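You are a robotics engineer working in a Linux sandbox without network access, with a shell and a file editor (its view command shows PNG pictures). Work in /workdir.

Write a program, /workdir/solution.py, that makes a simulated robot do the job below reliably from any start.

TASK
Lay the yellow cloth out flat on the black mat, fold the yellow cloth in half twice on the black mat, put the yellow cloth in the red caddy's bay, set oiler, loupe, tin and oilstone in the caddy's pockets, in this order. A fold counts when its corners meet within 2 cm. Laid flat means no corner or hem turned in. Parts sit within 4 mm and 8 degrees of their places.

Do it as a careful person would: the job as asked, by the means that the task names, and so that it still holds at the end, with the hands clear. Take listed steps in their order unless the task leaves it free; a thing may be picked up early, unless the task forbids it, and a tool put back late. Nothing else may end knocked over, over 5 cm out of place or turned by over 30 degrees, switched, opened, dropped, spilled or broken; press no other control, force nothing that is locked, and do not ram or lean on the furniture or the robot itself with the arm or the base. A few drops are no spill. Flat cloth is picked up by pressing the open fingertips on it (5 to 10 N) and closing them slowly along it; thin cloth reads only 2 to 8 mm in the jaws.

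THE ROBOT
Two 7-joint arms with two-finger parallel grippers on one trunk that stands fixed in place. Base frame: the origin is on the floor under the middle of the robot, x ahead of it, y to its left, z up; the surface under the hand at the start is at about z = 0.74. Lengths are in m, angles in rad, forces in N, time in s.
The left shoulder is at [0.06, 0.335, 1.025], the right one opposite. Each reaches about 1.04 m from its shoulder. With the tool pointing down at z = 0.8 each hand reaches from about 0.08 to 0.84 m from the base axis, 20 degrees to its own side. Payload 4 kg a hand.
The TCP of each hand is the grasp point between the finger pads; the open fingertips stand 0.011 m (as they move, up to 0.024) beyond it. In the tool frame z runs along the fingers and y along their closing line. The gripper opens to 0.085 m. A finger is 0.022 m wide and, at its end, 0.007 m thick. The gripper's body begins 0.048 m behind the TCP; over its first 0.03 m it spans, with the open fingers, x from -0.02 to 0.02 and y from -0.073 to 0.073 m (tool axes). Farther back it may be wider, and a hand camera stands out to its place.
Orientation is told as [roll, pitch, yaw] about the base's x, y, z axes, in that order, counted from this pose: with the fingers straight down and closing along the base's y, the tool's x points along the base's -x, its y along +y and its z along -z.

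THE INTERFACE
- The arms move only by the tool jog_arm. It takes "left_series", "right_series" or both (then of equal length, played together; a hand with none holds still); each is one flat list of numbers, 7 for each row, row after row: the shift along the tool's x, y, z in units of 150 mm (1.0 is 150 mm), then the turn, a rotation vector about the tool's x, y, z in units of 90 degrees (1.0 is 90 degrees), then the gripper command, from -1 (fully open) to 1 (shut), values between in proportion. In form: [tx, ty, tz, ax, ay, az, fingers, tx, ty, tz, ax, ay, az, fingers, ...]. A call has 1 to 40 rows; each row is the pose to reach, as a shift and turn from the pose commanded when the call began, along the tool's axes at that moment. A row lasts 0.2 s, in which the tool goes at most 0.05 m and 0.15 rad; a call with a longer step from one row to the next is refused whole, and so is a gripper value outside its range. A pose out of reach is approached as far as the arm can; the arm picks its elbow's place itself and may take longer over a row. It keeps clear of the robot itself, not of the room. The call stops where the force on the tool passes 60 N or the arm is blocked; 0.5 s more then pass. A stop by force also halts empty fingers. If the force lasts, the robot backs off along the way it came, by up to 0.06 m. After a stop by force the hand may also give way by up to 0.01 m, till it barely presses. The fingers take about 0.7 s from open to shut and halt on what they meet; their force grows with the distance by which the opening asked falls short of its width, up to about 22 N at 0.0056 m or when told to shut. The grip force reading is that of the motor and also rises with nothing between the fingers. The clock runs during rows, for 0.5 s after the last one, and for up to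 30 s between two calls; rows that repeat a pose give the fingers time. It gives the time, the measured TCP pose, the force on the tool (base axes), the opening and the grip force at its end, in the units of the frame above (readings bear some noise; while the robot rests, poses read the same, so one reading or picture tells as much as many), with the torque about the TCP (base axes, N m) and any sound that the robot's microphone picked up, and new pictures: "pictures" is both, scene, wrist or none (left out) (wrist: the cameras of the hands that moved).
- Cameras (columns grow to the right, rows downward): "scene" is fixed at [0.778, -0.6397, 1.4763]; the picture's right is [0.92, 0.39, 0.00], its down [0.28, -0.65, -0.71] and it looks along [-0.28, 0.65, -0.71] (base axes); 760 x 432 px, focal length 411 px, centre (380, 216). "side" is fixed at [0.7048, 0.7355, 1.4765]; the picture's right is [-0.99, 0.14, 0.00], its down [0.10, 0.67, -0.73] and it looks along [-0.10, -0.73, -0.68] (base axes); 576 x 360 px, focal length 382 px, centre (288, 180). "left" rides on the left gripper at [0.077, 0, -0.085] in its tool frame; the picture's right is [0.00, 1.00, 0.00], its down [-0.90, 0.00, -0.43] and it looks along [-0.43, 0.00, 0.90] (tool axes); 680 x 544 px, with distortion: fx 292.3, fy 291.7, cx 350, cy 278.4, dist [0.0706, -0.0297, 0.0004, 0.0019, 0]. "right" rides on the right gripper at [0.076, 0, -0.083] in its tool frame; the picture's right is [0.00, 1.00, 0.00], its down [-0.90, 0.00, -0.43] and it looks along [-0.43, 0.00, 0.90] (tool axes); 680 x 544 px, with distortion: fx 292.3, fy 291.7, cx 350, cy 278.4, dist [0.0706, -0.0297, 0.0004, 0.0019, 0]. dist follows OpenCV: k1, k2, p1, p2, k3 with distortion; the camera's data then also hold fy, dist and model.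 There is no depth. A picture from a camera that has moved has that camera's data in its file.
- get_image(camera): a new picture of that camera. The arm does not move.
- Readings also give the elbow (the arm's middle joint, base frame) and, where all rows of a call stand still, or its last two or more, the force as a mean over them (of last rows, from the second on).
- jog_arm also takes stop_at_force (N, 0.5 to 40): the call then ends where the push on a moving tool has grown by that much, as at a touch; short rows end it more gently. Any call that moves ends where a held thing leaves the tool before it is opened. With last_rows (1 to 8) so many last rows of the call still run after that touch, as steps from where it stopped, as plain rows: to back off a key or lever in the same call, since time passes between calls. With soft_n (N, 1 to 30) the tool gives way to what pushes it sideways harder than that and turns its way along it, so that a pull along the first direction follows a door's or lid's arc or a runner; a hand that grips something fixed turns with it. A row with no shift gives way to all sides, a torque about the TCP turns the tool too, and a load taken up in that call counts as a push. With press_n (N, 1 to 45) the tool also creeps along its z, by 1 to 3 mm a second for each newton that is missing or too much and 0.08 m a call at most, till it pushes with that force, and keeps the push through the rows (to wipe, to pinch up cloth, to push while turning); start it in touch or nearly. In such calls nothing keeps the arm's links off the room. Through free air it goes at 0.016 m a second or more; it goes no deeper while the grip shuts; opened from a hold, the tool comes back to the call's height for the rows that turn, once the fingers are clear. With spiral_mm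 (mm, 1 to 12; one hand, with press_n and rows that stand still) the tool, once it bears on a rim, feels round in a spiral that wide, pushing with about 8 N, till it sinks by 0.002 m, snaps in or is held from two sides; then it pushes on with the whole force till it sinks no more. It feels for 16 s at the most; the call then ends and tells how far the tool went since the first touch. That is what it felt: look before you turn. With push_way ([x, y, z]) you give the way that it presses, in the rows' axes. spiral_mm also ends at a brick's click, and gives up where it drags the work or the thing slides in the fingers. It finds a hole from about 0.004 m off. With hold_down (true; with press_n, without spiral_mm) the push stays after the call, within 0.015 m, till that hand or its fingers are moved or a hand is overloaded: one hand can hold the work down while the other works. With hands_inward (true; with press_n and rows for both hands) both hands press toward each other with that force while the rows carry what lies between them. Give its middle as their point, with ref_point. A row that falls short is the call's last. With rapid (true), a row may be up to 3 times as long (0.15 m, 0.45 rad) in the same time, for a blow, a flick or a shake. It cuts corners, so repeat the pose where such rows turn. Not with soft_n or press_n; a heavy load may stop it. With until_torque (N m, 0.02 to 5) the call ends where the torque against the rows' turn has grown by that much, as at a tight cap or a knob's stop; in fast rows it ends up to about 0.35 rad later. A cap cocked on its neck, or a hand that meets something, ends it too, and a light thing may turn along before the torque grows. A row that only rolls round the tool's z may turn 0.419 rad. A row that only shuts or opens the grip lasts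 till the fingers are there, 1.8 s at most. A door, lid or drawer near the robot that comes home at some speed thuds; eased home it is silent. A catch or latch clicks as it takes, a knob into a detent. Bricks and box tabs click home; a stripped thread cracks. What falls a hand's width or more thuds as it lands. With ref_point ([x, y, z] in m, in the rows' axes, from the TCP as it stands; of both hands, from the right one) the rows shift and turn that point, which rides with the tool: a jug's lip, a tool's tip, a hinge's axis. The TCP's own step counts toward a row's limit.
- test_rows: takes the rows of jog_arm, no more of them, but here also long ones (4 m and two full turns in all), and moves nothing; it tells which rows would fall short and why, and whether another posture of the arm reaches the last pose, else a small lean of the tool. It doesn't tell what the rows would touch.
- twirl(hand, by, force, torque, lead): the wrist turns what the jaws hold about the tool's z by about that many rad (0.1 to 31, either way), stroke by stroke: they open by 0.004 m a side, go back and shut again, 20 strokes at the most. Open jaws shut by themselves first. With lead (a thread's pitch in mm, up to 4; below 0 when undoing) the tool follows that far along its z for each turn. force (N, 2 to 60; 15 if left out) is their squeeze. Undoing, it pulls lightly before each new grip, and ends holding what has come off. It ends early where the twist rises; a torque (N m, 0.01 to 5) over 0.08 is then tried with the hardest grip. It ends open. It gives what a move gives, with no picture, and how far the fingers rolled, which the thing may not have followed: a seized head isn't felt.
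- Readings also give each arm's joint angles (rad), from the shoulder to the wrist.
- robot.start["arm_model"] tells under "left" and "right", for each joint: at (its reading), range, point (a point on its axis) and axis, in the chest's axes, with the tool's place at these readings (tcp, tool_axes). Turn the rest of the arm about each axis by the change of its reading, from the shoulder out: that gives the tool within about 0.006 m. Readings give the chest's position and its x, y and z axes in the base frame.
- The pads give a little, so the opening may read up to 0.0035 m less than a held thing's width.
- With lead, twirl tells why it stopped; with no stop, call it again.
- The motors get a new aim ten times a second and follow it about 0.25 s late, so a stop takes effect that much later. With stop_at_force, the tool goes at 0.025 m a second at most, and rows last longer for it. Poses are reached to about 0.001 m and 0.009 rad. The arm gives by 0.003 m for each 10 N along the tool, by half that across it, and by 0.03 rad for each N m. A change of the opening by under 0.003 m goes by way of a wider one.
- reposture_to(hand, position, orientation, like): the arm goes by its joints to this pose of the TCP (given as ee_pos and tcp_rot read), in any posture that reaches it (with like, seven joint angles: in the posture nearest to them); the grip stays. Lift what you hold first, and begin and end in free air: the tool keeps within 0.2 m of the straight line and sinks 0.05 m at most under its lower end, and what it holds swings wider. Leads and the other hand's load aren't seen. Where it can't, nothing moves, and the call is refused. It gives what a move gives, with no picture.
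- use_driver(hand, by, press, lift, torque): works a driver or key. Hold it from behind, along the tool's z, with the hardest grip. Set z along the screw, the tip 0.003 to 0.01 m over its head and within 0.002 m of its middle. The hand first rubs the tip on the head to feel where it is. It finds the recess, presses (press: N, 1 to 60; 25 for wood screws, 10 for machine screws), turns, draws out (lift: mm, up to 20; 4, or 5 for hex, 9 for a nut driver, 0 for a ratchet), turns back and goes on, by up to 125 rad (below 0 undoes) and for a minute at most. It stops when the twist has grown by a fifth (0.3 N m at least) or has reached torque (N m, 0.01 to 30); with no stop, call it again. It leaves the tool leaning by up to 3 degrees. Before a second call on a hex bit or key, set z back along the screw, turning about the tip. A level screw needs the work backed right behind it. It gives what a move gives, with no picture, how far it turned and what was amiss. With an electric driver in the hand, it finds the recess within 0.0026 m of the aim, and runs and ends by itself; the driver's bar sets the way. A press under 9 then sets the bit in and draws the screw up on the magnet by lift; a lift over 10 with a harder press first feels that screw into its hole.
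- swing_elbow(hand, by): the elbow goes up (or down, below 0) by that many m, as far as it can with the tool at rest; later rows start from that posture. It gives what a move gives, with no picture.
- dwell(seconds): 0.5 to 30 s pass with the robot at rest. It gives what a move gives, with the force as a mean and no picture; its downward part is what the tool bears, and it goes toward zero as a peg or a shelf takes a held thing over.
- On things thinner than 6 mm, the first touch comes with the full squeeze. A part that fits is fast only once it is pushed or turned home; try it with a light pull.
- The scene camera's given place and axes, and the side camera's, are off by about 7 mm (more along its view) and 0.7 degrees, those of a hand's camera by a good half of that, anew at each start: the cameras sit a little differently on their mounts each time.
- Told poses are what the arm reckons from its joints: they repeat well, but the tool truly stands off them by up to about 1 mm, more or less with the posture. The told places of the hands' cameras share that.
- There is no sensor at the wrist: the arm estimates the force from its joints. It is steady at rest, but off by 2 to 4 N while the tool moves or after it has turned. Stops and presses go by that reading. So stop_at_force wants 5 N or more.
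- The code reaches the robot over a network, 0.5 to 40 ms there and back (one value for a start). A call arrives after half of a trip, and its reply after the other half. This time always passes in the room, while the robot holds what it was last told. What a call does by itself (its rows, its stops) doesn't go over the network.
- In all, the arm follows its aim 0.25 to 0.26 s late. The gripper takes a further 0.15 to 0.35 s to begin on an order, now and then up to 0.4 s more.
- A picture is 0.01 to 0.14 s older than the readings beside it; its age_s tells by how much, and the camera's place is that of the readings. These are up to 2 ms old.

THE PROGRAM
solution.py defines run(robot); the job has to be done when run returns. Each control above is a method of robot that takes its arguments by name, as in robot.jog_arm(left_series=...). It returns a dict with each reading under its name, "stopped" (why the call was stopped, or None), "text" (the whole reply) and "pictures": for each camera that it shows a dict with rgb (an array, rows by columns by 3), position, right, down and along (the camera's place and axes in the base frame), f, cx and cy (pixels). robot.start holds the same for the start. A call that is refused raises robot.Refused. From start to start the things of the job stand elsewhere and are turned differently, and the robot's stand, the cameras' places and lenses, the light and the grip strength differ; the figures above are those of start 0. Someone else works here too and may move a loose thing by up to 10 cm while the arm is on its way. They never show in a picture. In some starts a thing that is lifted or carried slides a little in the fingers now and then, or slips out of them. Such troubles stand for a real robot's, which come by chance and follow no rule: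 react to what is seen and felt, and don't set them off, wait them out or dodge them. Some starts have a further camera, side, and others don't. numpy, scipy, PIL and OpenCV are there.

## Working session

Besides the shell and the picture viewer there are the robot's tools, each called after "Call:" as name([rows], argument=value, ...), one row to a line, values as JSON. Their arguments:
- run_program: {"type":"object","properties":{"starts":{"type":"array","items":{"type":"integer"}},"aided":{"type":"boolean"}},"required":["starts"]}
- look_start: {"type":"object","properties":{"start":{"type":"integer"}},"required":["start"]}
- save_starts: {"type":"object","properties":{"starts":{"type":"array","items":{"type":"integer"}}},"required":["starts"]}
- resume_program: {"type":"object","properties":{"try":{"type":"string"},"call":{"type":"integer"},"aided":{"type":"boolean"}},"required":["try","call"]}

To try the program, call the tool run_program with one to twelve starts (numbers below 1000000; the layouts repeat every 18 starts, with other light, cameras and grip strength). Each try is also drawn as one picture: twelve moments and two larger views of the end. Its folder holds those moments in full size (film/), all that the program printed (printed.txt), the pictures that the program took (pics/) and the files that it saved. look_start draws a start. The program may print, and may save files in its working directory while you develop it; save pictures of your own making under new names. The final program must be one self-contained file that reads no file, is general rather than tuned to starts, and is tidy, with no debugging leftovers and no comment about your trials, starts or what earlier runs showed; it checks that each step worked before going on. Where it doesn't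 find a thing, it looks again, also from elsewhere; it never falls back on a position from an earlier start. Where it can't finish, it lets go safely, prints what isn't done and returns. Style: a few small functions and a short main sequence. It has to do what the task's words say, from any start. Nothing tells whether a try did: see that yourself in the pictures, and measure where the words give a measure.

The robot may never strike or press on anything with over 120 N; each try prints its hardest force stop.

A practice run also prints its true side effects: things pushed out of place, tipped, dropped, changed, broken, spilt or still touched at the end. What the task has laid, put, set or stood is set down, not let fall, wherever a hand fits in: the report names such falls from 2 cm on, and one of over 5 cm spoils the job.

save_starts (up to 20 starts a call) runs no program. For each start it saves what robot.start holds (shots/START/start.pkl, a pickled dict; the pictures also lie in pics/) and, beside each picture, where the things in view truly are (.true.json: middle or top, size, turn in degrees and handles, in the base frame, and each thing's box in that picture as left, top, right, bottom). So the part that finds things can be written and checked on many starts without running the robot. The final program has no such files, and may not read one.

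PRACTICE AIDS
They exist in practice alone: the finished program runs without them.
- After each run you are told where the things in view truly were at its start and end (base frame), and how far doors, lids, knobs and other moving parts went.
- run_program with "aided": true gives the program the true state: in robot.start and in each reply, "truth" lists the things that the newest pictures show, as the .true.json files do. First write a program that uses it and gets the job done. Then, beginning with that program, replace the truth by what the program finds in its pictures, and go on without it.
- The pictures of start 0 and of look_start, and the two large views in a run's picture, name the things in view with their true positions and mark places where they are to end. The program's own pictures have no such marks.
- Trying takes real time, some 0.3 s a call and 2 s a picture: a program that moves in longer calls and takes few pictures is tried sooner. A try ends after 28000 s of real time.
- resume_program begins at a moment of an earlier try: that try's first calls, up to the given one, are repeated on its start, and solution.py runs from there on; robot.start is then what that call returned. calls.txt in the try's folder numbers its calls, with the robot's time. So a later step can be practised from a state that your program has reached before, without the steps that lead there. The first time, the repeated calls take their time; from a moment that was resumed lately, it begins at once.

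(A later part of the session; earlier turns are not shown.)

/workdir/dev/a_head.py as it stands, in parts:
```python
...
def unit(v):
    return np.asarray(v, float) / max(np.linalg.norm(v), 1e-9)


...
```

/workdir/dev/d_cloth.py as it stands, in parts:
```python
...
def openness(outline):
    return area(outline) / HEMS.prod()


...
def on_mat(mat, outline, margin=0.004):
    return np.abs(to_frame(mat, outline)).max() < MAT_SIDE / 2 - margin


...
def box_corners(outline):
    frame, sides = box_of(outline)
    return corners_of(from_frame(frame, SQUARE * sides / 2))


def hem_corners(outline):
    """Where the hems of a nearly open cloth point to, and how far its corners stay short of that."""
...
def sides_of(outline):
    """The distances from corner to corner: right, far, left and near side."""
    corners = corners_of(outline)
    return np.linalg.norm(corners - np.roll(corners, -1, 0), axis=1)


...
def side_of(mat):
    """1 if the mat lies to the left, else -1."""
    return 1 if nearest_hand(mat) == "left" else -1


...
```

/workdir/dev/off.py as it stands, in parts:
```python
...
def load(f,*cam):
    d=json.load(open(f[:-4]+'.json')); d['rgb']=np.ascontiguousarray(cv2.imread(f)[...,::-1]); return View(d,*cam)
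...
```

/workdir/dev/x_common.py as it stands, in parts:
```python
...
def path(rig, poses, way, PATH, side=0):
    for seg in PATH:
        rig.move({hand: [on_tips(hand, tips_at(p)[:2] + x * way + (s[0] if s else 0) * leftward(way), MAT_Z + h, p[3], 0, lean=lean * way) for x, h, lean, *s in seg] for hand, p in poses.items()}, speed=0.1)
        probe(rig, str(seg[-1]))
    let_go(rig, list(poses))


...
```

```bash
cd /workdir; cat dev/c_vision.py | sed -n '1,200p'; sed -n '1,300p' dev/e_parts.py
```

```text
# ---------------------------------------------------------------- pictures

class View:
    """A picture with its camera; `mount` corrects the camera's turn and place in its own axes, `gain` its colours."""

    def __init__(self, data, mount=(0.0,) * 6, gain=1.0):
        told = Rotation.from_matrix(np.array([data["right"], data["down"], data["along"]], float).T)
        self.data = data
        self.rgb = np.float32(np.asarray(data["rgb"]) * gain)
        self.axes = (told * Rotation.from_rotvec(mount[:3])).as_matrix()
        self.eye = np.asarray(data["position"], float) + told.apply(mount[3:])
        self.focal = np.array([data["f"], data.get("fy", data["f"])])
        self.centre = np.array([data["cx"], data["cy"]]) - 0.5
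        self.dist = np.asarray(data.get("dist", np.zeros(5)), float)

    def pixels(self, points):
        local = (np.asarray(points) - self.eye) @ self.axes
        x, y = np.moveaxis(local[..., :2] / np.maximum(local[..., 2:], 1e-3), -1, 0)
        k1, k2, p1, p2, k3 = self.dist
        r2 = np.minimum(x * x + y * y, 2.6)
        gain = 1 + r2 * (k1 + r2 * (k2 + r2 * k3))
        bent = np.stack([x * gain + p2 * r2, y * gain + p1 * r2], -1)
        bent += np.stack([x, y], -1) * np.clip(2 * (p1 * y + p2 * x), -0.1, 0.1)[..., None]
        return bent * self.focal + self.centre

    def ground(self, pixels, z):
        """Where the rays through these pixels meet the level z."""
        bent = (np.asarray(pixels, float).reshape(-1, 1, 2) - self.centre) / self.focal
        rays = at_height(cv2.undistortPoints(bent, np.eye(3), self.dist)[:, 0], 1.0) @ self.axes.T
        return self.eye[:2] + rays[:, :2] * ((z - self.eye[2]) / rays[:, 2])[:, None]

    def sample(self, points, image=None):
        """The picture's values at a two-dimensional array of points; zero outside the picture."""
        image = self.rgb if image is None else image
        where = np.clip(self.pixels(points), -9, 9999).astype(np.float32)
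        return cv2.remap(image.astype(np.float32), where, None, cv2.INTER_LINEAR)

    def mask(self, colour):
        """Where the picture has this colour, given as ranges of hue, saturation and brightness."""
        (hue_from, hue_to), (pale, deep), (dark, bright) = colour
        hue, sat, val = np.moveaxis(cv2.cvtColor(cv2.GaussianBlur(self.rgb, (0, 0), 0.6), cv2.COLOR_RGB2HSV), -1, 0)
        return ((hue - hue_from) % 360 <= hue_to - hue_from) & (pale <= sat) & (sat <= deep) & (dark <= val) & (val < bright)


class Plan:
    """A square grid on a level plane, to see pictures as from straight above."""

    def __init__(self, middle, half, z, step):
        self.origin, self.step = np.asarray(middle[:2]) - half, step
        ticks = np.arange(int(2 * half / step) + 1) * step
        self.points = at_height(np.stack(np.meshgrid(ticks, ticks), -1) + self.origin, z)

    def outlines(self, mask):
        """The outlines of the mask's patches, largest first, counter-clockwise, in metres."""
        found = cv2.findContours(mask.astype(np.uint8), cv2.RETR_LIST, cv2.CHAIN_APPROX_NONE)[0]
        found = sorted((c for c in found if cv2.contourArea(c, True) < -8), key=cv2.contourArea, reverse=True)
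        return [c[::-1, 0] * self.step + self.origin for c in found]


def area(outline):
    return cv2.contourArea(np.float32(outline))


def box_of(outline):
    """The smallest rectangle round an outline: its frame and its two sides."""
    middle, sides, angle = cv2.minAreaRect(np.float32(outline))
    return np.array([*middle, np.radians(angle)]), np.array(sides)


def viewpoint(hand, target, distance, twist, gap):
    """A pose from which the hand's camera sees the target clear of the fingers."""
    way = outward(hand, target)
    for lean in np.arange(0, 1.2, 0.03):
        p = pose(target, MAT_Z, way + twist, gap, lean * direction(way))
        p[:3] -= tool_axes(p) @ [0.077 - 0.12 * distance, 0, distance - 0.085]
        if reachable(hand, p):
            break
    return p


def look(rig, hand, target, distance, twist=0.0):
    """A picture of the target from this hand, the other hand standing back."""
    gap = FULL_GAP if rig.grip[hand] else 0.0
    rig.travel({hand: viewpoint(hand, target[:2], distance, twist, gap), other(hand): aside(other(hand), target)})
    return rig.picture(hand)


def search(rig, name, spot, near, distance):
    """What `spot` finds in a picture of the place; failing that, in wider pictures from round about."""
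    for shift in (None, (0, 0), (0, -0.22), (0, 0.22), (-0.15, 0), (0.15, 0)):
        target = np.clip(near[:2] + (shift or 0), [0.3, -0.8], [0.8, 0.6])
        found = spot(look(rig, nearest_hand(target), target, 0.56 if shift else distance))
        if found is not None:
            return found
    raise Failure(f"the {name} was not found")


def aside(hand, target):
    """A waiting pose between the target and the hand's rest, clear of the other hand and of its view."""
    side = 1 if hand == "left" else -1
    place = np.array([0.45, side * max(side * target[1] + 0.36, 0.05)])
    return pose(place, 1.0, outward(hand, place), FULL_GAP)


# ---------------------------------------------------------------- the mat

def spot_mat(view):
    """The rough frame of the dark square in a picture, or None."""
    plan = Plan((0.6, 0.0), 1.0, MAT_Z, 0.005)
    light = cv2.GaussianBlur(view.sample(plan.points).max(-1), (0, 0), 0.8)
    best, best_fill = None, 0.8
    for level in range(30, 150, 8):
        dark = cv2.morphologyEx(np.uint8((light < level) & (light > 0)), cv2.MORPH_OPEN, np.ones((7, 7)))
        for outline in plan.outlines(dark)[:6]:
            frame, sides = box_of(outline)
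            fill = area(outline) / sides.prod() - np.abs(sides - MAT_SIDE).max()
            if np.abs(sides - MAT_SIDE).max() < 0.03 and fill > best_fill:
                best, best_fill = np.array([*frame[:2], wrap(frame[2], np.pi / 2)]), fill
    return best


def steepest(values, blur):
    """For each row of samples, the fractional index of its steepest rise, and that rise."""
    rise = ndimage.gaussian_filter1d(values, blur, axis=1, order=1, mode="nearest")
    rows, best = np.arange(len(rise)), rise[:, 1:-1].argmax(1) + 1
    before, peak, after = (rise[rows, best + k] for k in (-1, 0, 1))
    return best + np.clip((after - before) / (4 * peak - 2 * before - 2 * after + 1e-9), -0.5, 0.5), peak


def mat_edge_pixels(view, mat, span):
    """For each side of the mat, the pixels where dark turns to light within `span` of it."""
    across = MAT_SIDE / 2 + np.arange(-span, span, 0.0005)
    along = np.linspace(-0.47, 0.47, 40) * MAT_SIDE
    sides = []
    for side in range(4):
        frame = mat + [0, 0, side * np.pi / 2]
        values = view.sample(at_height(from_frame(frame, np.stack(np.meshgrid(across, along), -1)), MAT_Z))[..., 1]
        edge = np.stack([across[0] + 0.0005 * steepest(values, 4)[0], along], 1)
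        pixels = view.pixels(at_height(from_frame(frame, edge), MAT_Z))
        clear = (values.min(1) > 3) & (values[:, -3:].sum(1) > 1.4 * values[:, :3].sum(1))
        sides.append(pixels[clear & (pixels[:, 1] < FINGER_ROW)])
    return sides


def fit_mount(views, mat):
    """The camera's mount correction and the mat's frame that agree best with all views of the mat."""
    def misfit(x):
        errors = [x[:3] * 0.05, x[3:6] * 0.08]
        for view, sides in zip(views, edges):
            view = View(view.data, x[:6])
            for side, pixels in enumerate(sides):
                frame = x[6:] + [0, 0, side * np.pi / 2]
                z = TABLE_Z if to_frame(frame, view.eye[:2])[0] > MAT_SIDE / 2 else MAT_Z
                if len(pixels):
                    errors.append(to_frame(frame, view.ground(pixels, z))[:, 0] - MAT_SIDE / 2)
        return np.concatenate(errors) * 1000

    x = np.concatenate([np.zeros(6), mat])
    for span in (0.035, 0.015, 0.01, 0.01):
        edges = [mat_edge_pixels(View(view.data, x[:6]), x[6:], span) for view in views]
        fit = least_squares(misfit, x, loss="cauchy", f_scale=span * 80, x_scale=0.01)
        x = fit.x
    dbg("mount", np.round(x, 4).tolist(), len(fit.fun), np.median(np.abs(fit.fun)).round(2))  #DBG
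    if np.sum(np.abs(fit.fun) < 1) < 60 * len(views):
        raise Failure("the mat's edges could not be measured")
    return x[:6], x[6:]


def find_mat(rig):
    """Turn the cameras outward and look for the mat, from further places if need be."""
    views = [View(data) for data in rig.robot.start["pictures"].values()]
    rig.move({hand: [rig.pose(hand) * [1, 1, 1, 0.6, 1, 1, 1]] for hand in HANDS})
    rig.travel({hand: rest_pose(hand) for hand in HANDS})
    for hand, y in ((None, 0), ("scene", 0), ("left", 0.2), ("right", -0.2), ("left", 0.5), ("right", -0.5)):
        if hand:
            views = [look(rig, hand, (0.68, y), 0.6) if hand in HANDS else rig.picture(hand)]
        for view in views:
            mat = spot_mat(view)
            if mat is not None:
                return mat
    raise Failure("the black mat was not found")


def calibrate(rig, mat):
    """Learn each hand camera's mount and colour cast from views of the mat; gives the mat's exact frame."""
    for hand in HANDS:
        turn = np.sign(rig.pose(hand)[3] - outward(hand, mat))
        views = [look(rig, hand, mat[:2] + shift, distance, twist * turn) for shift, distance, twist in
                 (((0, 0), 0.46, 1.5), ((-0.02, 0.14), 0.55, 0), ((-0.02, -0.14), 0.42, 0), ((0, 0), 0.46, -1.5))]
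        nearer = spot_mat(views[1])
        mount, mat = fit_mount(views, mat if nearer is None else nearer)
        grey = np.median([view.sample(Plan(mat, 0.14, MAT_Z, 0.005).points) for view in views], axis=(0, 1, 2))
        rig.cameras[hand] = mount, MAT_GREY / grey
    return mat



# ---------------------------------------------------------------- seeing the caddy and the parts

def rim_of(sides):
    """Points round a circle or an oblong, and the outward direction at each."""
    if len(sides) == 1:
        normals = direction(np.arange(48) * np.pi / 24).T
        return normals * sides[0] / 2, normals
    normals = direction(np.arange(48) // 12 * np.pi / 2).T
    along = np.tile(np.linspace(-0.8, 0.8, 12), 4)[:, None]
    return (normals + along * leftward(normals.T).T) * sides / 2, normals


def fit_rim(view, image, frame, rim, z, spans):
    """Move a rim onto the edges where the image rises outward; gives its frame, its oversize and the share that fits."""
    def misfit(x):
        errors = np.sum((to_frame(x[:3], edge) - points) * normals, axis=1) - x[3]
        return 1000 * np.append(errors * (rise > 0), 0.002 * (x[2] - frame[2]))

    points, normals = rim
    x = np.append(frame, 0.0)
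    for span in spans:
        across = np.arange(-span, span, 0.00025)
        probes = from_frame(x[:3], points[:, None] + across[:, None] * normals[:, None])
        index, rise = steepest(view.sample(at_height(probes, z), image), 3)
        edge = from_frame(x[:3], points + (0.00025 * index[:, None] - span) * normals)
        fit = least_squares(misfit, x, loss="cauchy", f_scale=span * 120, x_scale=0.01)
        x = fit.x
    return x[:3], x[3], np.mean((np.abs(fit.fun[:-1]) < 1) & (rise > 0))


def spot_red(view):
    """The outline of the largest red patch, or None."""
    plan = Plan((0.6, 0.0), 1.0, STRIP_Z, 0.003)
    patches = plan.outlines(cv2.morphologyEx(view.sample(plan.points, view.mask(RED)), cv2.MORPH_CLOSE, np.ones((3, 3))) > 0.5)
    return patches[0] if patches and area(patches[0]) > 0.008 else None


def spot_caddy(view, last):
    """The caddy's frame, with its pockets toward -x, or None. Once its turn is known, that is taken to be about the same."""
    outline = spot_red(view)
    if outline is None or np.abs(np.sort(box_of(outline)[1]) - np.sort(CADDY_SIDES)).max() > 0.025:
        return None
    rims = [(rim_of(part.hole)[0] + part.pocket, rim_of(part.hole)[1]) for part in PARTS]
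    fits = [fit_rim(view, view.rgb[..., 0], box_of(outline)[0] + [0, 0, turn], np.hstack(rims), STRIP_Z, (0.008, 0.004, 0.003))
            for turn in np.arange(4) * np.pi / 2]
    frame = max(fits, key=lambda fit: np.cos(fit[0][2] - last[2]) if len(last) == 3 else fit[2])[0]
    dbg("CADDY", frame.round(4), [round(fit[2], 2) for fit in fits])  #DBG
    return np.array([*frame[:2], wrap(frame[2])])


def pocket_of(caddy, part):
    return np.array([*from_frame(caddy, part.pocket), caddy[2]])


def on_caddy(caddy, frame):
    return np.all(np.abs(to_frame(caddy, frame[:2])) < CADDY_SIDES / 2)


def stencils(sides, angle, step):
    """Weights that average over a patch of these sides, and over the band round it."""
    local = to_frame([0, 0, angle], Plan((0, 0), 25.001 * step, 0.0, step).points[..., :2])
    beyond = np.linalg.norm(local, axis=2) - sides[0] / 2 if len(sides) == 1 else (np.abs(local) - np.divide(sides, 2)).max(2)
    return [np.float32(zone / zone.sum()) for zone in (beyond < 0, (beyond > 0.002) & (beyond < 0.012))]


def spot_part(view, part, near, half=0.4):
    """The rough frame of a standing part in a picture, or None."""
    plan = Plan(near, half, TABLE_Z + part.level - 0.003, 0.002)
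    colours = np.dstack([view.sample(plan.points, view.mask(colour)) for colour in part.colours])
    angles, scores = np.arange(0, np.pi, np.pi if len(part.sides) == 1 else np.pi / 18), []
    for angle in angles:
        patch, band = stencils(part.sides, angle, plan.step)
        rarest = np.atleast_3d(cv2.filter2D(colours, -1, patch)).min(2)
        scores.append(np.minimum(cv2.filter2D(colours.max(2), -1, patch), 6 * rarest) - cv2.filter2D(colours[..., 0], -1, band))
    scores = np.array(scores)
    best = np.unravel_index(np.argmax(scores - 0.4 * np.linalg.norm(plan.points[..., :2] - near[:2], axis=2)), scores.shape)
    SCORE[:] = [scores[best], scores]  #DBG
    return np.array([*plan.points[best[1:]][:2], angles[best[0]]]) if scores[best] > 0.55 else None


def measure_part(view, part, near, foot=TABLE_Z):
    """The exact frame of a part that stands at the height `foot` about under the camera, or None."""
    frame = spot_part(view, part, near, 0.06)
    if frame is None:
        return None
    image = np.log(view.rgb.max(2) + 20) if BLACK in part.colours else -np.float32(view.mask(part.colours[0]))
    frame, oversize, share = fit_rim(view, image, frame, rim_of(part.sides), foot + part.level, (0.006, 0.004, 0.003))
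    dbg_part("PART", part, frame, oversize, share, view)  #DBG
    return frame if share > 0.6 and abs(oversize) < 0.0015 else None


def measure_pocket(view, part, caddy):
    """The exact frame of the part's empty pocket, or None if it is not there."""
    frame, oversize, share = fit_rim(view, view.rgb[..., 0], pocket_of(caddy, part), rim_of(part.hole), STRIP_Z, (0.007, 0.004, 0.003))
    dbg("POCKET", part.name, np.round((frame - pocket_of(caddy, part)) * 1000, 1), round(oversize * 1000, 1), round(share, 2))  #DBG
    return frame if share > 0.65 and abs(oversize) < 0.0025 else None


class Bench:
    """Where the mat, the caddy and the parts were last seen."""

    def __init__(self, rig):
        self.rig, self.parts = rig, {}
        self.mat = calibrate(rig, find_mat(rig))
        self.lane = -0.025 * side_of(self.mat)      # how far to the left of the mat's middle the cloth is spread
        red = spot_red(rig.picture("scene"))
        self.caddy = self.mat[:2] if red is None else red.mean(0)
        self.find_caddy()
        self.survey()
        self.cloth = self.front()

    def see_cloth(self):
        """The cloth's outline, seen from about straight above."""
        def spot(view):
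            self.note_parts(view, 0.14)
            return spot_cloth(view)

        for _ in range(3):
            aim, outline = self.cloth, search(self.rig, "cloth", spot, self.cloth, 0.46)
            self.cloth = box_of(outline)[0][:2]
            if np.linalg.norm(self.cloth - aim) < 0.08:
                break
        return outline

    def find_caddy(self):
        self.caddy = search(self.rig, "caddy", lambda view: spot_caddy(view, self.caddy), self.caddy[:2] - [0.04, 0], 0.42)

    def front(self):
        """The middle of the table between the robot and the caddy."""
        return self.caddy[:2] - [0.26, 0]

    def survey(self):
        self.note_parts(look(self.rig, nearest_hand(self.front()), self.front(), 0.45), 0.4)

    def note_parts(self, view, within):
        """Take note of the parts that this picture shows in a new place."""
        for part in PARTS:
            frame = spot_part(view, part, self.parts.get(part, self.front()), within)
            if frame is not None and (part not in self.parts or np.linalg.norm((frame - self.parts[part])[:2]) > 0.01):
                self.parts[part] = frame
                dbg_part("SEEN", part, frame, 0, SCORE[0], view)  #DBG

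    def obstacles(self, but=None):
        """Balls that cover the parts and the caddy's edges."""
        rims = (rim_of(BAY_SIDES + 0.004)[0] + BAY, 0.762), (rim_of(CADDY_SIDES - 0.014)[0], STRIP_Z - 0.008)
        balls = [at_height(at_height(from_frame(self.caddy, rim), z), 0.009) for rim, z in rims]
        return np.vstack(balls + [part_balls(part, frame, TABLE_Z) for part, frame in self.parts.items() if part is not but])


def part_balls(part, frame, foot):
    rim = from_frame(frame, rim_of(np.subtract(part.sides, 0.016))[0][::3])
    balls = [[*xy, foot + z] for xy in rim for z in np.linspace(0.008, part.level - 0.006, int(part.level / 0.016) + 1)]
    return at_height(balls + [[*frame[:2], foot + z] for z in np.arange(part.height - 0.008, part.level - 0.01, -0.014)], 0.01)


# ---------------------------------------------------------------- placing the parts

def grip_pose(part, xy, foot, heading, gap=0.0):
    """The hand round a part whose foot is at this place; the camera's side is the high one."""
    p = pose(xy, foot + part.level, heading, gap, part.lean * direction(heading))
    p[:3] -= (finger_reach(part.sides[0]) - part.bite) * tool_axes(p)[:, 2]
    return p


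def camera_over(p, xy):
    """The pose shifted so that its camera stands straight over this place."""
    return changed(p, shift=xy[:2] - p[:2] - (tool_axes(p) @ [0.076, 0, -0.083])[:2])


def best_grip(bench, hand, part, frame, headings):
    """Of these headings, the one that is in reach and leaves the most room round the hand."""
    def merit(heading):
        p = grip_pose(part, frame, TABLE_Z, heading, part.sides[0] + 0.012)
        in_reach = all(reachable(hand, q) and stretch(hand, q) > ARM_FOLDED for q in (changed(p, 0.06), camera_over(p, frame)))
        room = min(clearance(body(hand, p), bench.obstacles(part)), 0.015)
        return in_reach + room - 0.003 * abs(heading - outward(hand, frame))

    return max((outward(hand, frame) + wrap(heading - outward(hand, frame)) for heading in headings), key=merit)


def holds_part(rig, hand, part):
    return rig.grip[hand] == 0 and -0.011 < rig.gap(hand) - part.sides[0] < 0.004


def pick(bench, hand, part):
    """Find the part, look at it from straight above and grip it; true if the hand has it."""
    rig, near = bench.rig, bench.parts.get(part, bench.front())
    frame = bench.parts[part] = search(rig, part.name, lambda view: spot_part(view, part, near), near, 0.36)
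    headings = np.arange(-1.5, 1.6, 0.15) + outward(hand, frame) if len(part.sides) == 1 else frame[2] + np.pi * np.array([-0.5, 0.5])
    heading, gap = best_grip(bench, hand, part, frame, headings), part.sides[0] + 0.014
    over = TABLE_Z + max(part.height - part.level + 0.03, 0.07)
    rig.travel({hand: leaned(hand, camera_over(grip_pose(part, frame, TABLE_Z + 0.13, heading, gap), frame)),
                other(hand): aside(other(hand), frame)})
    rig.go(hand, camera_over(grip_pose(part, frame, over, heading, gap), frame), speed=0.15, hold=1)
    view = rig.picture(hand)
    for foot in np.linspace(FLOOR_Z, STRIP_Z, 3) if on_caddy(bench.caddy, frame) else [TABLE_Z]:
        exact = measure_part(view, part, frame, foot)
        if exact is not None:
            break
    if exact is None or np.linalg.norm(exact[:2] - frame[:2]) > 0.015:
        return False
    heading += wrap(exact[2] - frame[2], np.pi)
    rig.go(hand, *[grip_pose(part, exact, z, heading, gap) for z in (over, foot + 0.04)], speed=0.12)
    if rig.go(hand, grip_pose(part, exact, foot, heading, gap), stop_at_force=7):
        rig.go(hand, grip_pose(part, exact, foot, heading))
    if not holds_part(rig, hand, part):
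        release(rig, hand, gap)
    return holds_part(rig, hand, part)


def release(rig, hand, gap):
    p = changed(rig.pose(hand), gap=gap)
    rig.go(hand, p)
    back = -0.03 * tool_axes(p)[:, 2]
    rig.go(hand, changed(p, back[2], back[:2]), leaned(hand, changed(p, 0.13, back[:2])), speed=0.12)


def lift_needed(obstacles, hand, part, p):
    """How far this pose must be raised for the hand and the part that it holds to be clear."""
    held = part_balls(part, [*tips_at(p)[:2], p[3] + np.pi / 2], tips_at(p)[2] + part.bite - part.level)
    balls = np.vstack([body(hand, changed(p, gap=part.sides[0])), held])
    return next((lift for lift in np.arange(0, 0.12, 0.005) if clearance(balls + [0, 0, lift, 0], obstacles) > 0.003), 0.12)


def carry_part(bench, hand, part, goal):
    """Take the part to the goal at the goal's height, round other things rather than over them; true if it is still held."""
    start, obstacles, shares, ways = bench.rig.pose(hand), bench.obstacles(part), np.linspace(0, 1, 15), []
    start[2] = goal[2]
    for bend in (0, 0.04, -0.04, 0.08, -0.08, 0.12, -0.12):
        way = start + np.outer(shares, goal - start)
        way[:, :2] += np.outer(bend * np.sin(np.pi * shares), leftward(unit((goal - start)[:2])))
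        way[:, 2] += ndimage.maximum_filter1d([lift_needed(obstacles, hand, part, p) for p in way], 3)
        ways.append((way[:, 2].max() + way[:, 2].mean() + 0.1 * abs(bend), way))
    bench.rig.go(hand, *[leaned(hand, p) for p in min(ways, key=lambda way: way[0])[1]], speed=0.1, hold=1)
    return holds_part(bench.rig, hand, part)


def over_pocket(bench, hand, part):
    """Carry the part to the caddy and measure its pocket; gives the pose that seats it, or None."""
    rig, pocket = bench.rig, pocket_of(bench.caddy, part)
    headings = [part.heading] if part.lean else [side * part.heading + turn for side in (-1, 1) for turn in (0, np.pi)]
    heading = best_grip(bench, hand, part, pocket, pocket[2] + np.array(headings))
    if not carry_part(bench, hand, part, camera_over(grip_pose(part, pocket, STRIP_Z + 0.012, heading), pocket)):
        return None
    exact = measure_pocket(rig.picture(hand), part, bench.caddy)
    if exact is None:
        return None
    bench.caddy[:2] += (exact - pocket)[:2]
    return grip_pose(part, exact, FLOOR_Z, heading)


def seat(rig, hand, part, seated):
    """Lower the part into its pocket, trying a little to the side whenever it meets the rim; true if it went in."""
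    rig.go(hand, changed(seated, rig.pose(hand)[2] - seated[2]), speed=0.1)
    for reach, turn in [(0, 0), *itertools.product((0.0017, 0.0035), (0, 4, 2, 6, 1, 5, 3, 7))]:
        aim = changed(seated, 0, reach * direction(seated[3] + turn * np.pi / 4))
        rig.go(hand, changed(aim, 0.02), changed(aim, -0.001), speed=0.015, stop_at_force=6)
        if rig.pose(hand)[2] < seated[2] + 0.005 or not holds_part(rig, hand, part):
            break
        rig.go(hand, changed(aim, 0.02), speed=0.05)
    return rig.pose(hand)[2] < seated[2] + 0.005


def put_back(bench, hand, part, picked):
    """Stand the part where it was taken from the table."""
    if carry_part(bench, hand, part, changed(picked, 0.032)):
        bench.rig.go(hand, changed(picked, -0.008), speed=0.015, stop_at_force=6)


def sits(bench, hand, part):
    """Whether the part is seen upright at the bottom of its pocket."""
    bench.find_caddy()
    pocket = pocket_of(bench.caddy, part)
    p = camera_over(pose(pocket, 0.9, outward(hand, pocket), FULL_GAP), pocket)
    bench.rig.travel({hand: leaned(hand, p), other(hand): aside(other(hand), pocket)})
    frame = measure_part(bench.rig.picture(hand), part, pocket, FLOOR_Z)
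    askew = frame is None or (len(part.sides) == 2 and abs(wrap(frame[2] - pocket[2], np.pi)) > 0.1)
    return not askew and np.linalg.norm(frame[:2] - pocket[:2]) < 0.004


def set_part(bench, part):
    """Set a part in its pocket; one that has come to lie badly in the caddy is first stood on the table again."""
    rig, hand, picked = bench.rig, nearest_hand(bench.caddy), None
    for _ in range(10):
        if not pick(bench, hand, part):
            continue
        seated = None
        if picked is None or not on_caddy(bench.caddy, bench.parts[part]):
            picked = rig.pose(hand)
            seated = over_pocket(bench, hand, part)
        if (seated is None or not seat(rig, hand, part, seated)) and holds_part(rig, hand, part):
            put_back(bench, hand, part, picked)
        release(rig, hand, part.sides[0] + 0.005)
        if sits(bench, hand, part):
            bench.parts[part] = pocket_of(bench.caddy, part)
            return
    raise Failure(f"the {part.name} does not sit in its pocket")
SCORE = []  #DBG
```

```bash
cd /workdir; cat > dev/feat.py <<'E'
exec(open('/workdir/dev/off.py').read())
# feat.py strip|close RUN.. : features of the pictures against the truth
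sp=lambda K:np.linalg.norm((K[:,None]-K)[...,:2],axis=2).max()
R=[]
for r in sys.argv[2:]:
  for d in glob.glob(f'/workdir/runs/{r}_start*'):
    est=[float(l.split()[-1]) for l in open(d+'/log.txt') if l.startswith('PACKET')]; n=0; L=None; nb=0
    for f in sorted(glob.glob(d+'/d*.pkl'),key=lambda f:int(os.path.basename(f)[1:-4])):
        p=pickle.load(open(f,'rb')); o=p['outline']; s=side_of(p['mat'])
        if p['tag']=='close': n+=1
        if not p['truth']: continue
        K=np.array(p['truth']['own_corners'])*1000*[1,s,1]; name=f"{r}_{d.split('start')[1]}/{os.path.basename(f)[1:-4]}"
        if p['tag']=='fold1': F=sides_of(o); L,W=(276,296) if F[0]+F[2]<F[1]+F[3] else (296,276); order=np.argsort(2*K[:,0]+K[:,1]); nb=0
        if L is None or p['tag']!=sys.argv[1]: continue
        K=K[order][:,:2]; g=lambda v:'%3d,%3d'%tuple(np.round(v))
        if p['tag']=='strip':
            S=sides_of(o)*1000; lack=hem_corners(o)[1]*1000
            R.append((max(np.linalg.norm(K[3]-K[2]),np.linalg.norm(K[1]-K[0])),f"{name:10s} L{L} n {g(K[1]-K[0])} f {g(K[3]-K[2])} | w {S[1]-W/2:5.1f} len {S[1+s]-L:5.1f} lack {lack[2 if s>0 else 1]:2.0f} {lack[3 if s>0 else 0]:2.0f} a {openness(o):.3f}"))
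        else:
            bay=not on_mat(p['mat'],o.mean(0)); nb+=bay
            if nb>1 and r=='114': continue
            c=box_corners(o)[::s]; k=np.argmin(np.linalg.norm(c*1000*[1,s]-K.mean(0),axis=1)); c=np.roll(c,-k,0)
            ax=np.array([unit(c[j]-c[0]) for j in (1,3)]); q=(o-c[0])@ax.T*1000
            ln=np.ptp(q[q[:,1]<40,0]); wd=np.ptp(q[q[:,0]<40,1]); cen=q[np.argmax(q.sum(1))]; dg=np.linalg.norm(q-cen,axis=1).max()
            R.append((sp(K),f"{name:10s} {'B' if bay else 'm'} {sp(K):2.0f} t{g(K[0]-K[2])} s{g(K[1]-K[2])} 3{g(K[3]-K[2])} | ~{est[n-1]*1000:2.0f} len{ln-L/2:3.0f} wid{wd-W/2:3.0f} box{np.ptp(q[:,0])-L/2:3.0f}{np.ptp(q[:,1])-W/2:3.0f} dg{dg-202.4:3.0f} a{openness(o)*1000:.0f}"))
for x in sorted(R): print(x[1])
E
python3 dev/feat.py strip 114; python3 dev/feat.py close 114
```

```text
114_55/14  L296 n  -2,  1 f  -2,  0 | w  -2.0 len   4.2 lack  2  1 a 0.506
114_67/06  L276 n   2, -4 f  -2,  5 | w   1.7 len  -0.0 lack  1  5 a 0.515
114_60/34  L296 n   1, -4 f  -3,  5 | w  -2.3 len  -0.3 lack  7  3 a 0.514
114_59/12  L276 n   6,  0 f   4,  3 | w  -6.1 len   8.2 lack  1  1 a 0.509
114_57/20  L276 n   2,  0 f  -6, -1 | w  -0.5 len   1.7 lack  2  1 a 0.492
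114_71/07  L276 n   0,  1 f  -2,  6 | w   1.7 len   4.7 lack  4  2 a 0.512
114_64/21  L276 n   6,  3 f   2,  5 | w   0.5 len   5.1 lack  3  4 a 0.520
114_54/13  L276 n   7, -1 f   3,  6 | w   3.8 len   4.6 lack  3  1 a 0.517
114_69/14  L276 n  -3,  2 f  -4,  6 | w   1.4 len   2.6 lack  6  4 a 0.523
114_59/30  L296 n   4,  7 f   3,  7 | w   2.0 len   0.4 lack  3  2 a 0.509
114_66/11  L296 n  -4,  0 f  -7,  5 | w  -4.4 len   6.6 lack  7  2 a 0.519
114_67/28  L296 n   0,  4 f   1,  9 | w   3.5 len   5.9 lack  1  4 a 0.518
114_56/19  L276 n   8,  3 f   8, -5 | w -24.1 len   8.9 lack  6  4 a 0.508
114_57/09  L276 n  10, -1 f  10,-10 | w -14.2 len  10.4 lack 10  3 a 0.509
114_60/09  L276 n  11,  0 f   8,-13 | w  -3.0 len  -0.0 lack 14  0 a 0.511
114_56/07  L276 n  12,  0 f  10,-13 | w -11.3 len   0.1 lack 12  1 a 0.515
114_54/30  L276 n  -9, 19 f  -7,  6 | w  -2.0 len  12.6 lack  5  3 a 0.513
114_62/14  L296 n  -8, -1 f -11, 18 | w   1.6 len   1.5 lack 13  1 a 0.517
114_71/28  L296 n  21, 16 f  14, 10 | w   0.1 len   2.0 lack  0 18 a 0.519
114_71/31  B  9 t  3,  2 s -2,  9 3 -2,  7 | ~ 4 len  6 wid -0 box  7  3 dg  1 a258
114_54/16  B 10 t-10,  0 s -4,  3 3 -3,  3 | ~10 len  2 wid  4 box  7  6 dg  1 a261
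114_67/29  m 11 t  6,  5 s  7,  2 3 -1,  9 | ~ 2 len  9 wid  6 box 10 11 dg  5 a275
114_59/13  m 11 t  9, -3 s  9, -7 3  4,  3 | ~10 len  3 wid  4 box  6 11 dg -2 a262
114_54/14  m 12 t  5, 11 s  8,  6 3  3,  5 | ~ 9 len  9 wid 13 box 10 15 dg  4 a279
114_67/07  m 13 t -4,  9 s  5,  0 3 -1,  3 | ~17 len  8 wid 12 box  9 12 dg  2 a276
114_69/15  m 13 t  3,  9 s  9,  5 3 -4,  6 | ~10 len  6 wid  9 box  7 13 dg  4 a273
114_64/22  m 15 t 13,  5 s 15,  2 3  4,  7 | ~ 4 len  7 wid  5 box  7 12 dg  5 a270
114_55/15  m 16 t -8, -1 s  7, -6 3 -2,  3 | ~17 len  7 wid  4 box 10  9 dg  1 a265
114_60/10  m 16 t  9, -2 s  9, -8 3  9,-13 | ~ 2 len  5 wid  4 box  7 14 dg  1 a269
114_71/08  m 16 t  5,  7 s 13, -1 3  0,  8 | ~16 len  8 wid  7 box  8 11 dg  2 a269
114_60/35  m 17 t  7,  0 s 14, -3 3 -1,  6 | ~10 len  6 wid  8 box  8 11 dg -0 a270
114_71/29  m 18 t 14,-11 s 12,  2 3  9,  3 | ~ 4 len  8 wid  5 box 10 11 dg  1 a269
114_55/17  B 20 t  0,-16 s 11,  1 3  1,  1 | ~10 len  9 wid  6 box  9  6 dg -2 a258
114_62/15  m 22 t -8, 19 s  5, 12 3-12, 19 | ~17 len 11 wid 10 box 11 13 dg  2 a278
114_59/31  m 25 t  1, -2 s 21,-14 3  4,  2 | ~54 len  7 wid  6 box 10 10 dg -5 a268
114_66/12  m 28 t  4,  9 s 21, -3 3 -5,  7 | ~24 len 23 wid  7 box 23 12 dg -1 a282
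114_66/13  m 28 t  5,  9 s 21, -3 3 -5,  7 | ~22 len 24 wid  6 box 25 10 dg -0 a281
114_62/17  B 29 t-19,-22 s-11, -1 3-20, -9 | ~13 len  9 wid  7 box  9  7 dg -1 a262
114_66/15  B 31 t  9, 29 s  2, -1 3  0,  6 | ~35 len 13 wid 19 box 13 19 dg -3 a271
114_59/33  m 32 t 28,-16 s 27,-17 3  5,  1 | ~31 len 14 wid 12 box 14 12 dg -0 a277
114_67/09  B 33 t-20,-26 s -1, -1 3 -3, -1 | ~34 len 14 wid 15 box 14 15 dg -3 a272
114_59/32  m 33 t 27,-19 s 25,-22 3  5,  1 | ~33 len 16 wid 11 box 16 11 dg  1 a279
114_71/10  B 33 t-24,-22 s -2,  3 3 -6,  0 | ~39 len 14 wid 19 box 14 19 dg -0 a275
114_59/15  B 35 t-21,-22 s  4,  2 3 -4,  2 | ~39 len 14 wid 15 box 14 15 dg -1 a274
114_69/17  B 37 t-27,-25 s -5,  5 3 -4, -1 | ~39 len 17 wid 21 box 17 22 dg  3 a286
114_64/24  B 37 t-26,-23 s  0,  4 3 -3,  1 | ~39 len 18 wid 21 box 18 21 dg  0 a279
114_60/12  B 38 t-23,-19 s  8, -2 3 11, -1 | ~32 len 11 wid 12 box 11 12 dg -3 a267
114_67/31  B 40 t-28,-29 s -3,  2 3 -6,  1 | ~41 len 18 wid 22 box 18 23 dg  1 a278
114_54/32  m 62 t-46,-27 s 12, -4 3 -4,  6 | ~ 2 len  9 wid  6 box 13 10 dg -0 a271
114_54/31  m 66 t-54,-38 s -9,  2 3 -7,  5 | ~51 len -1 wid  7 box  3 18 dg-12 a259
```

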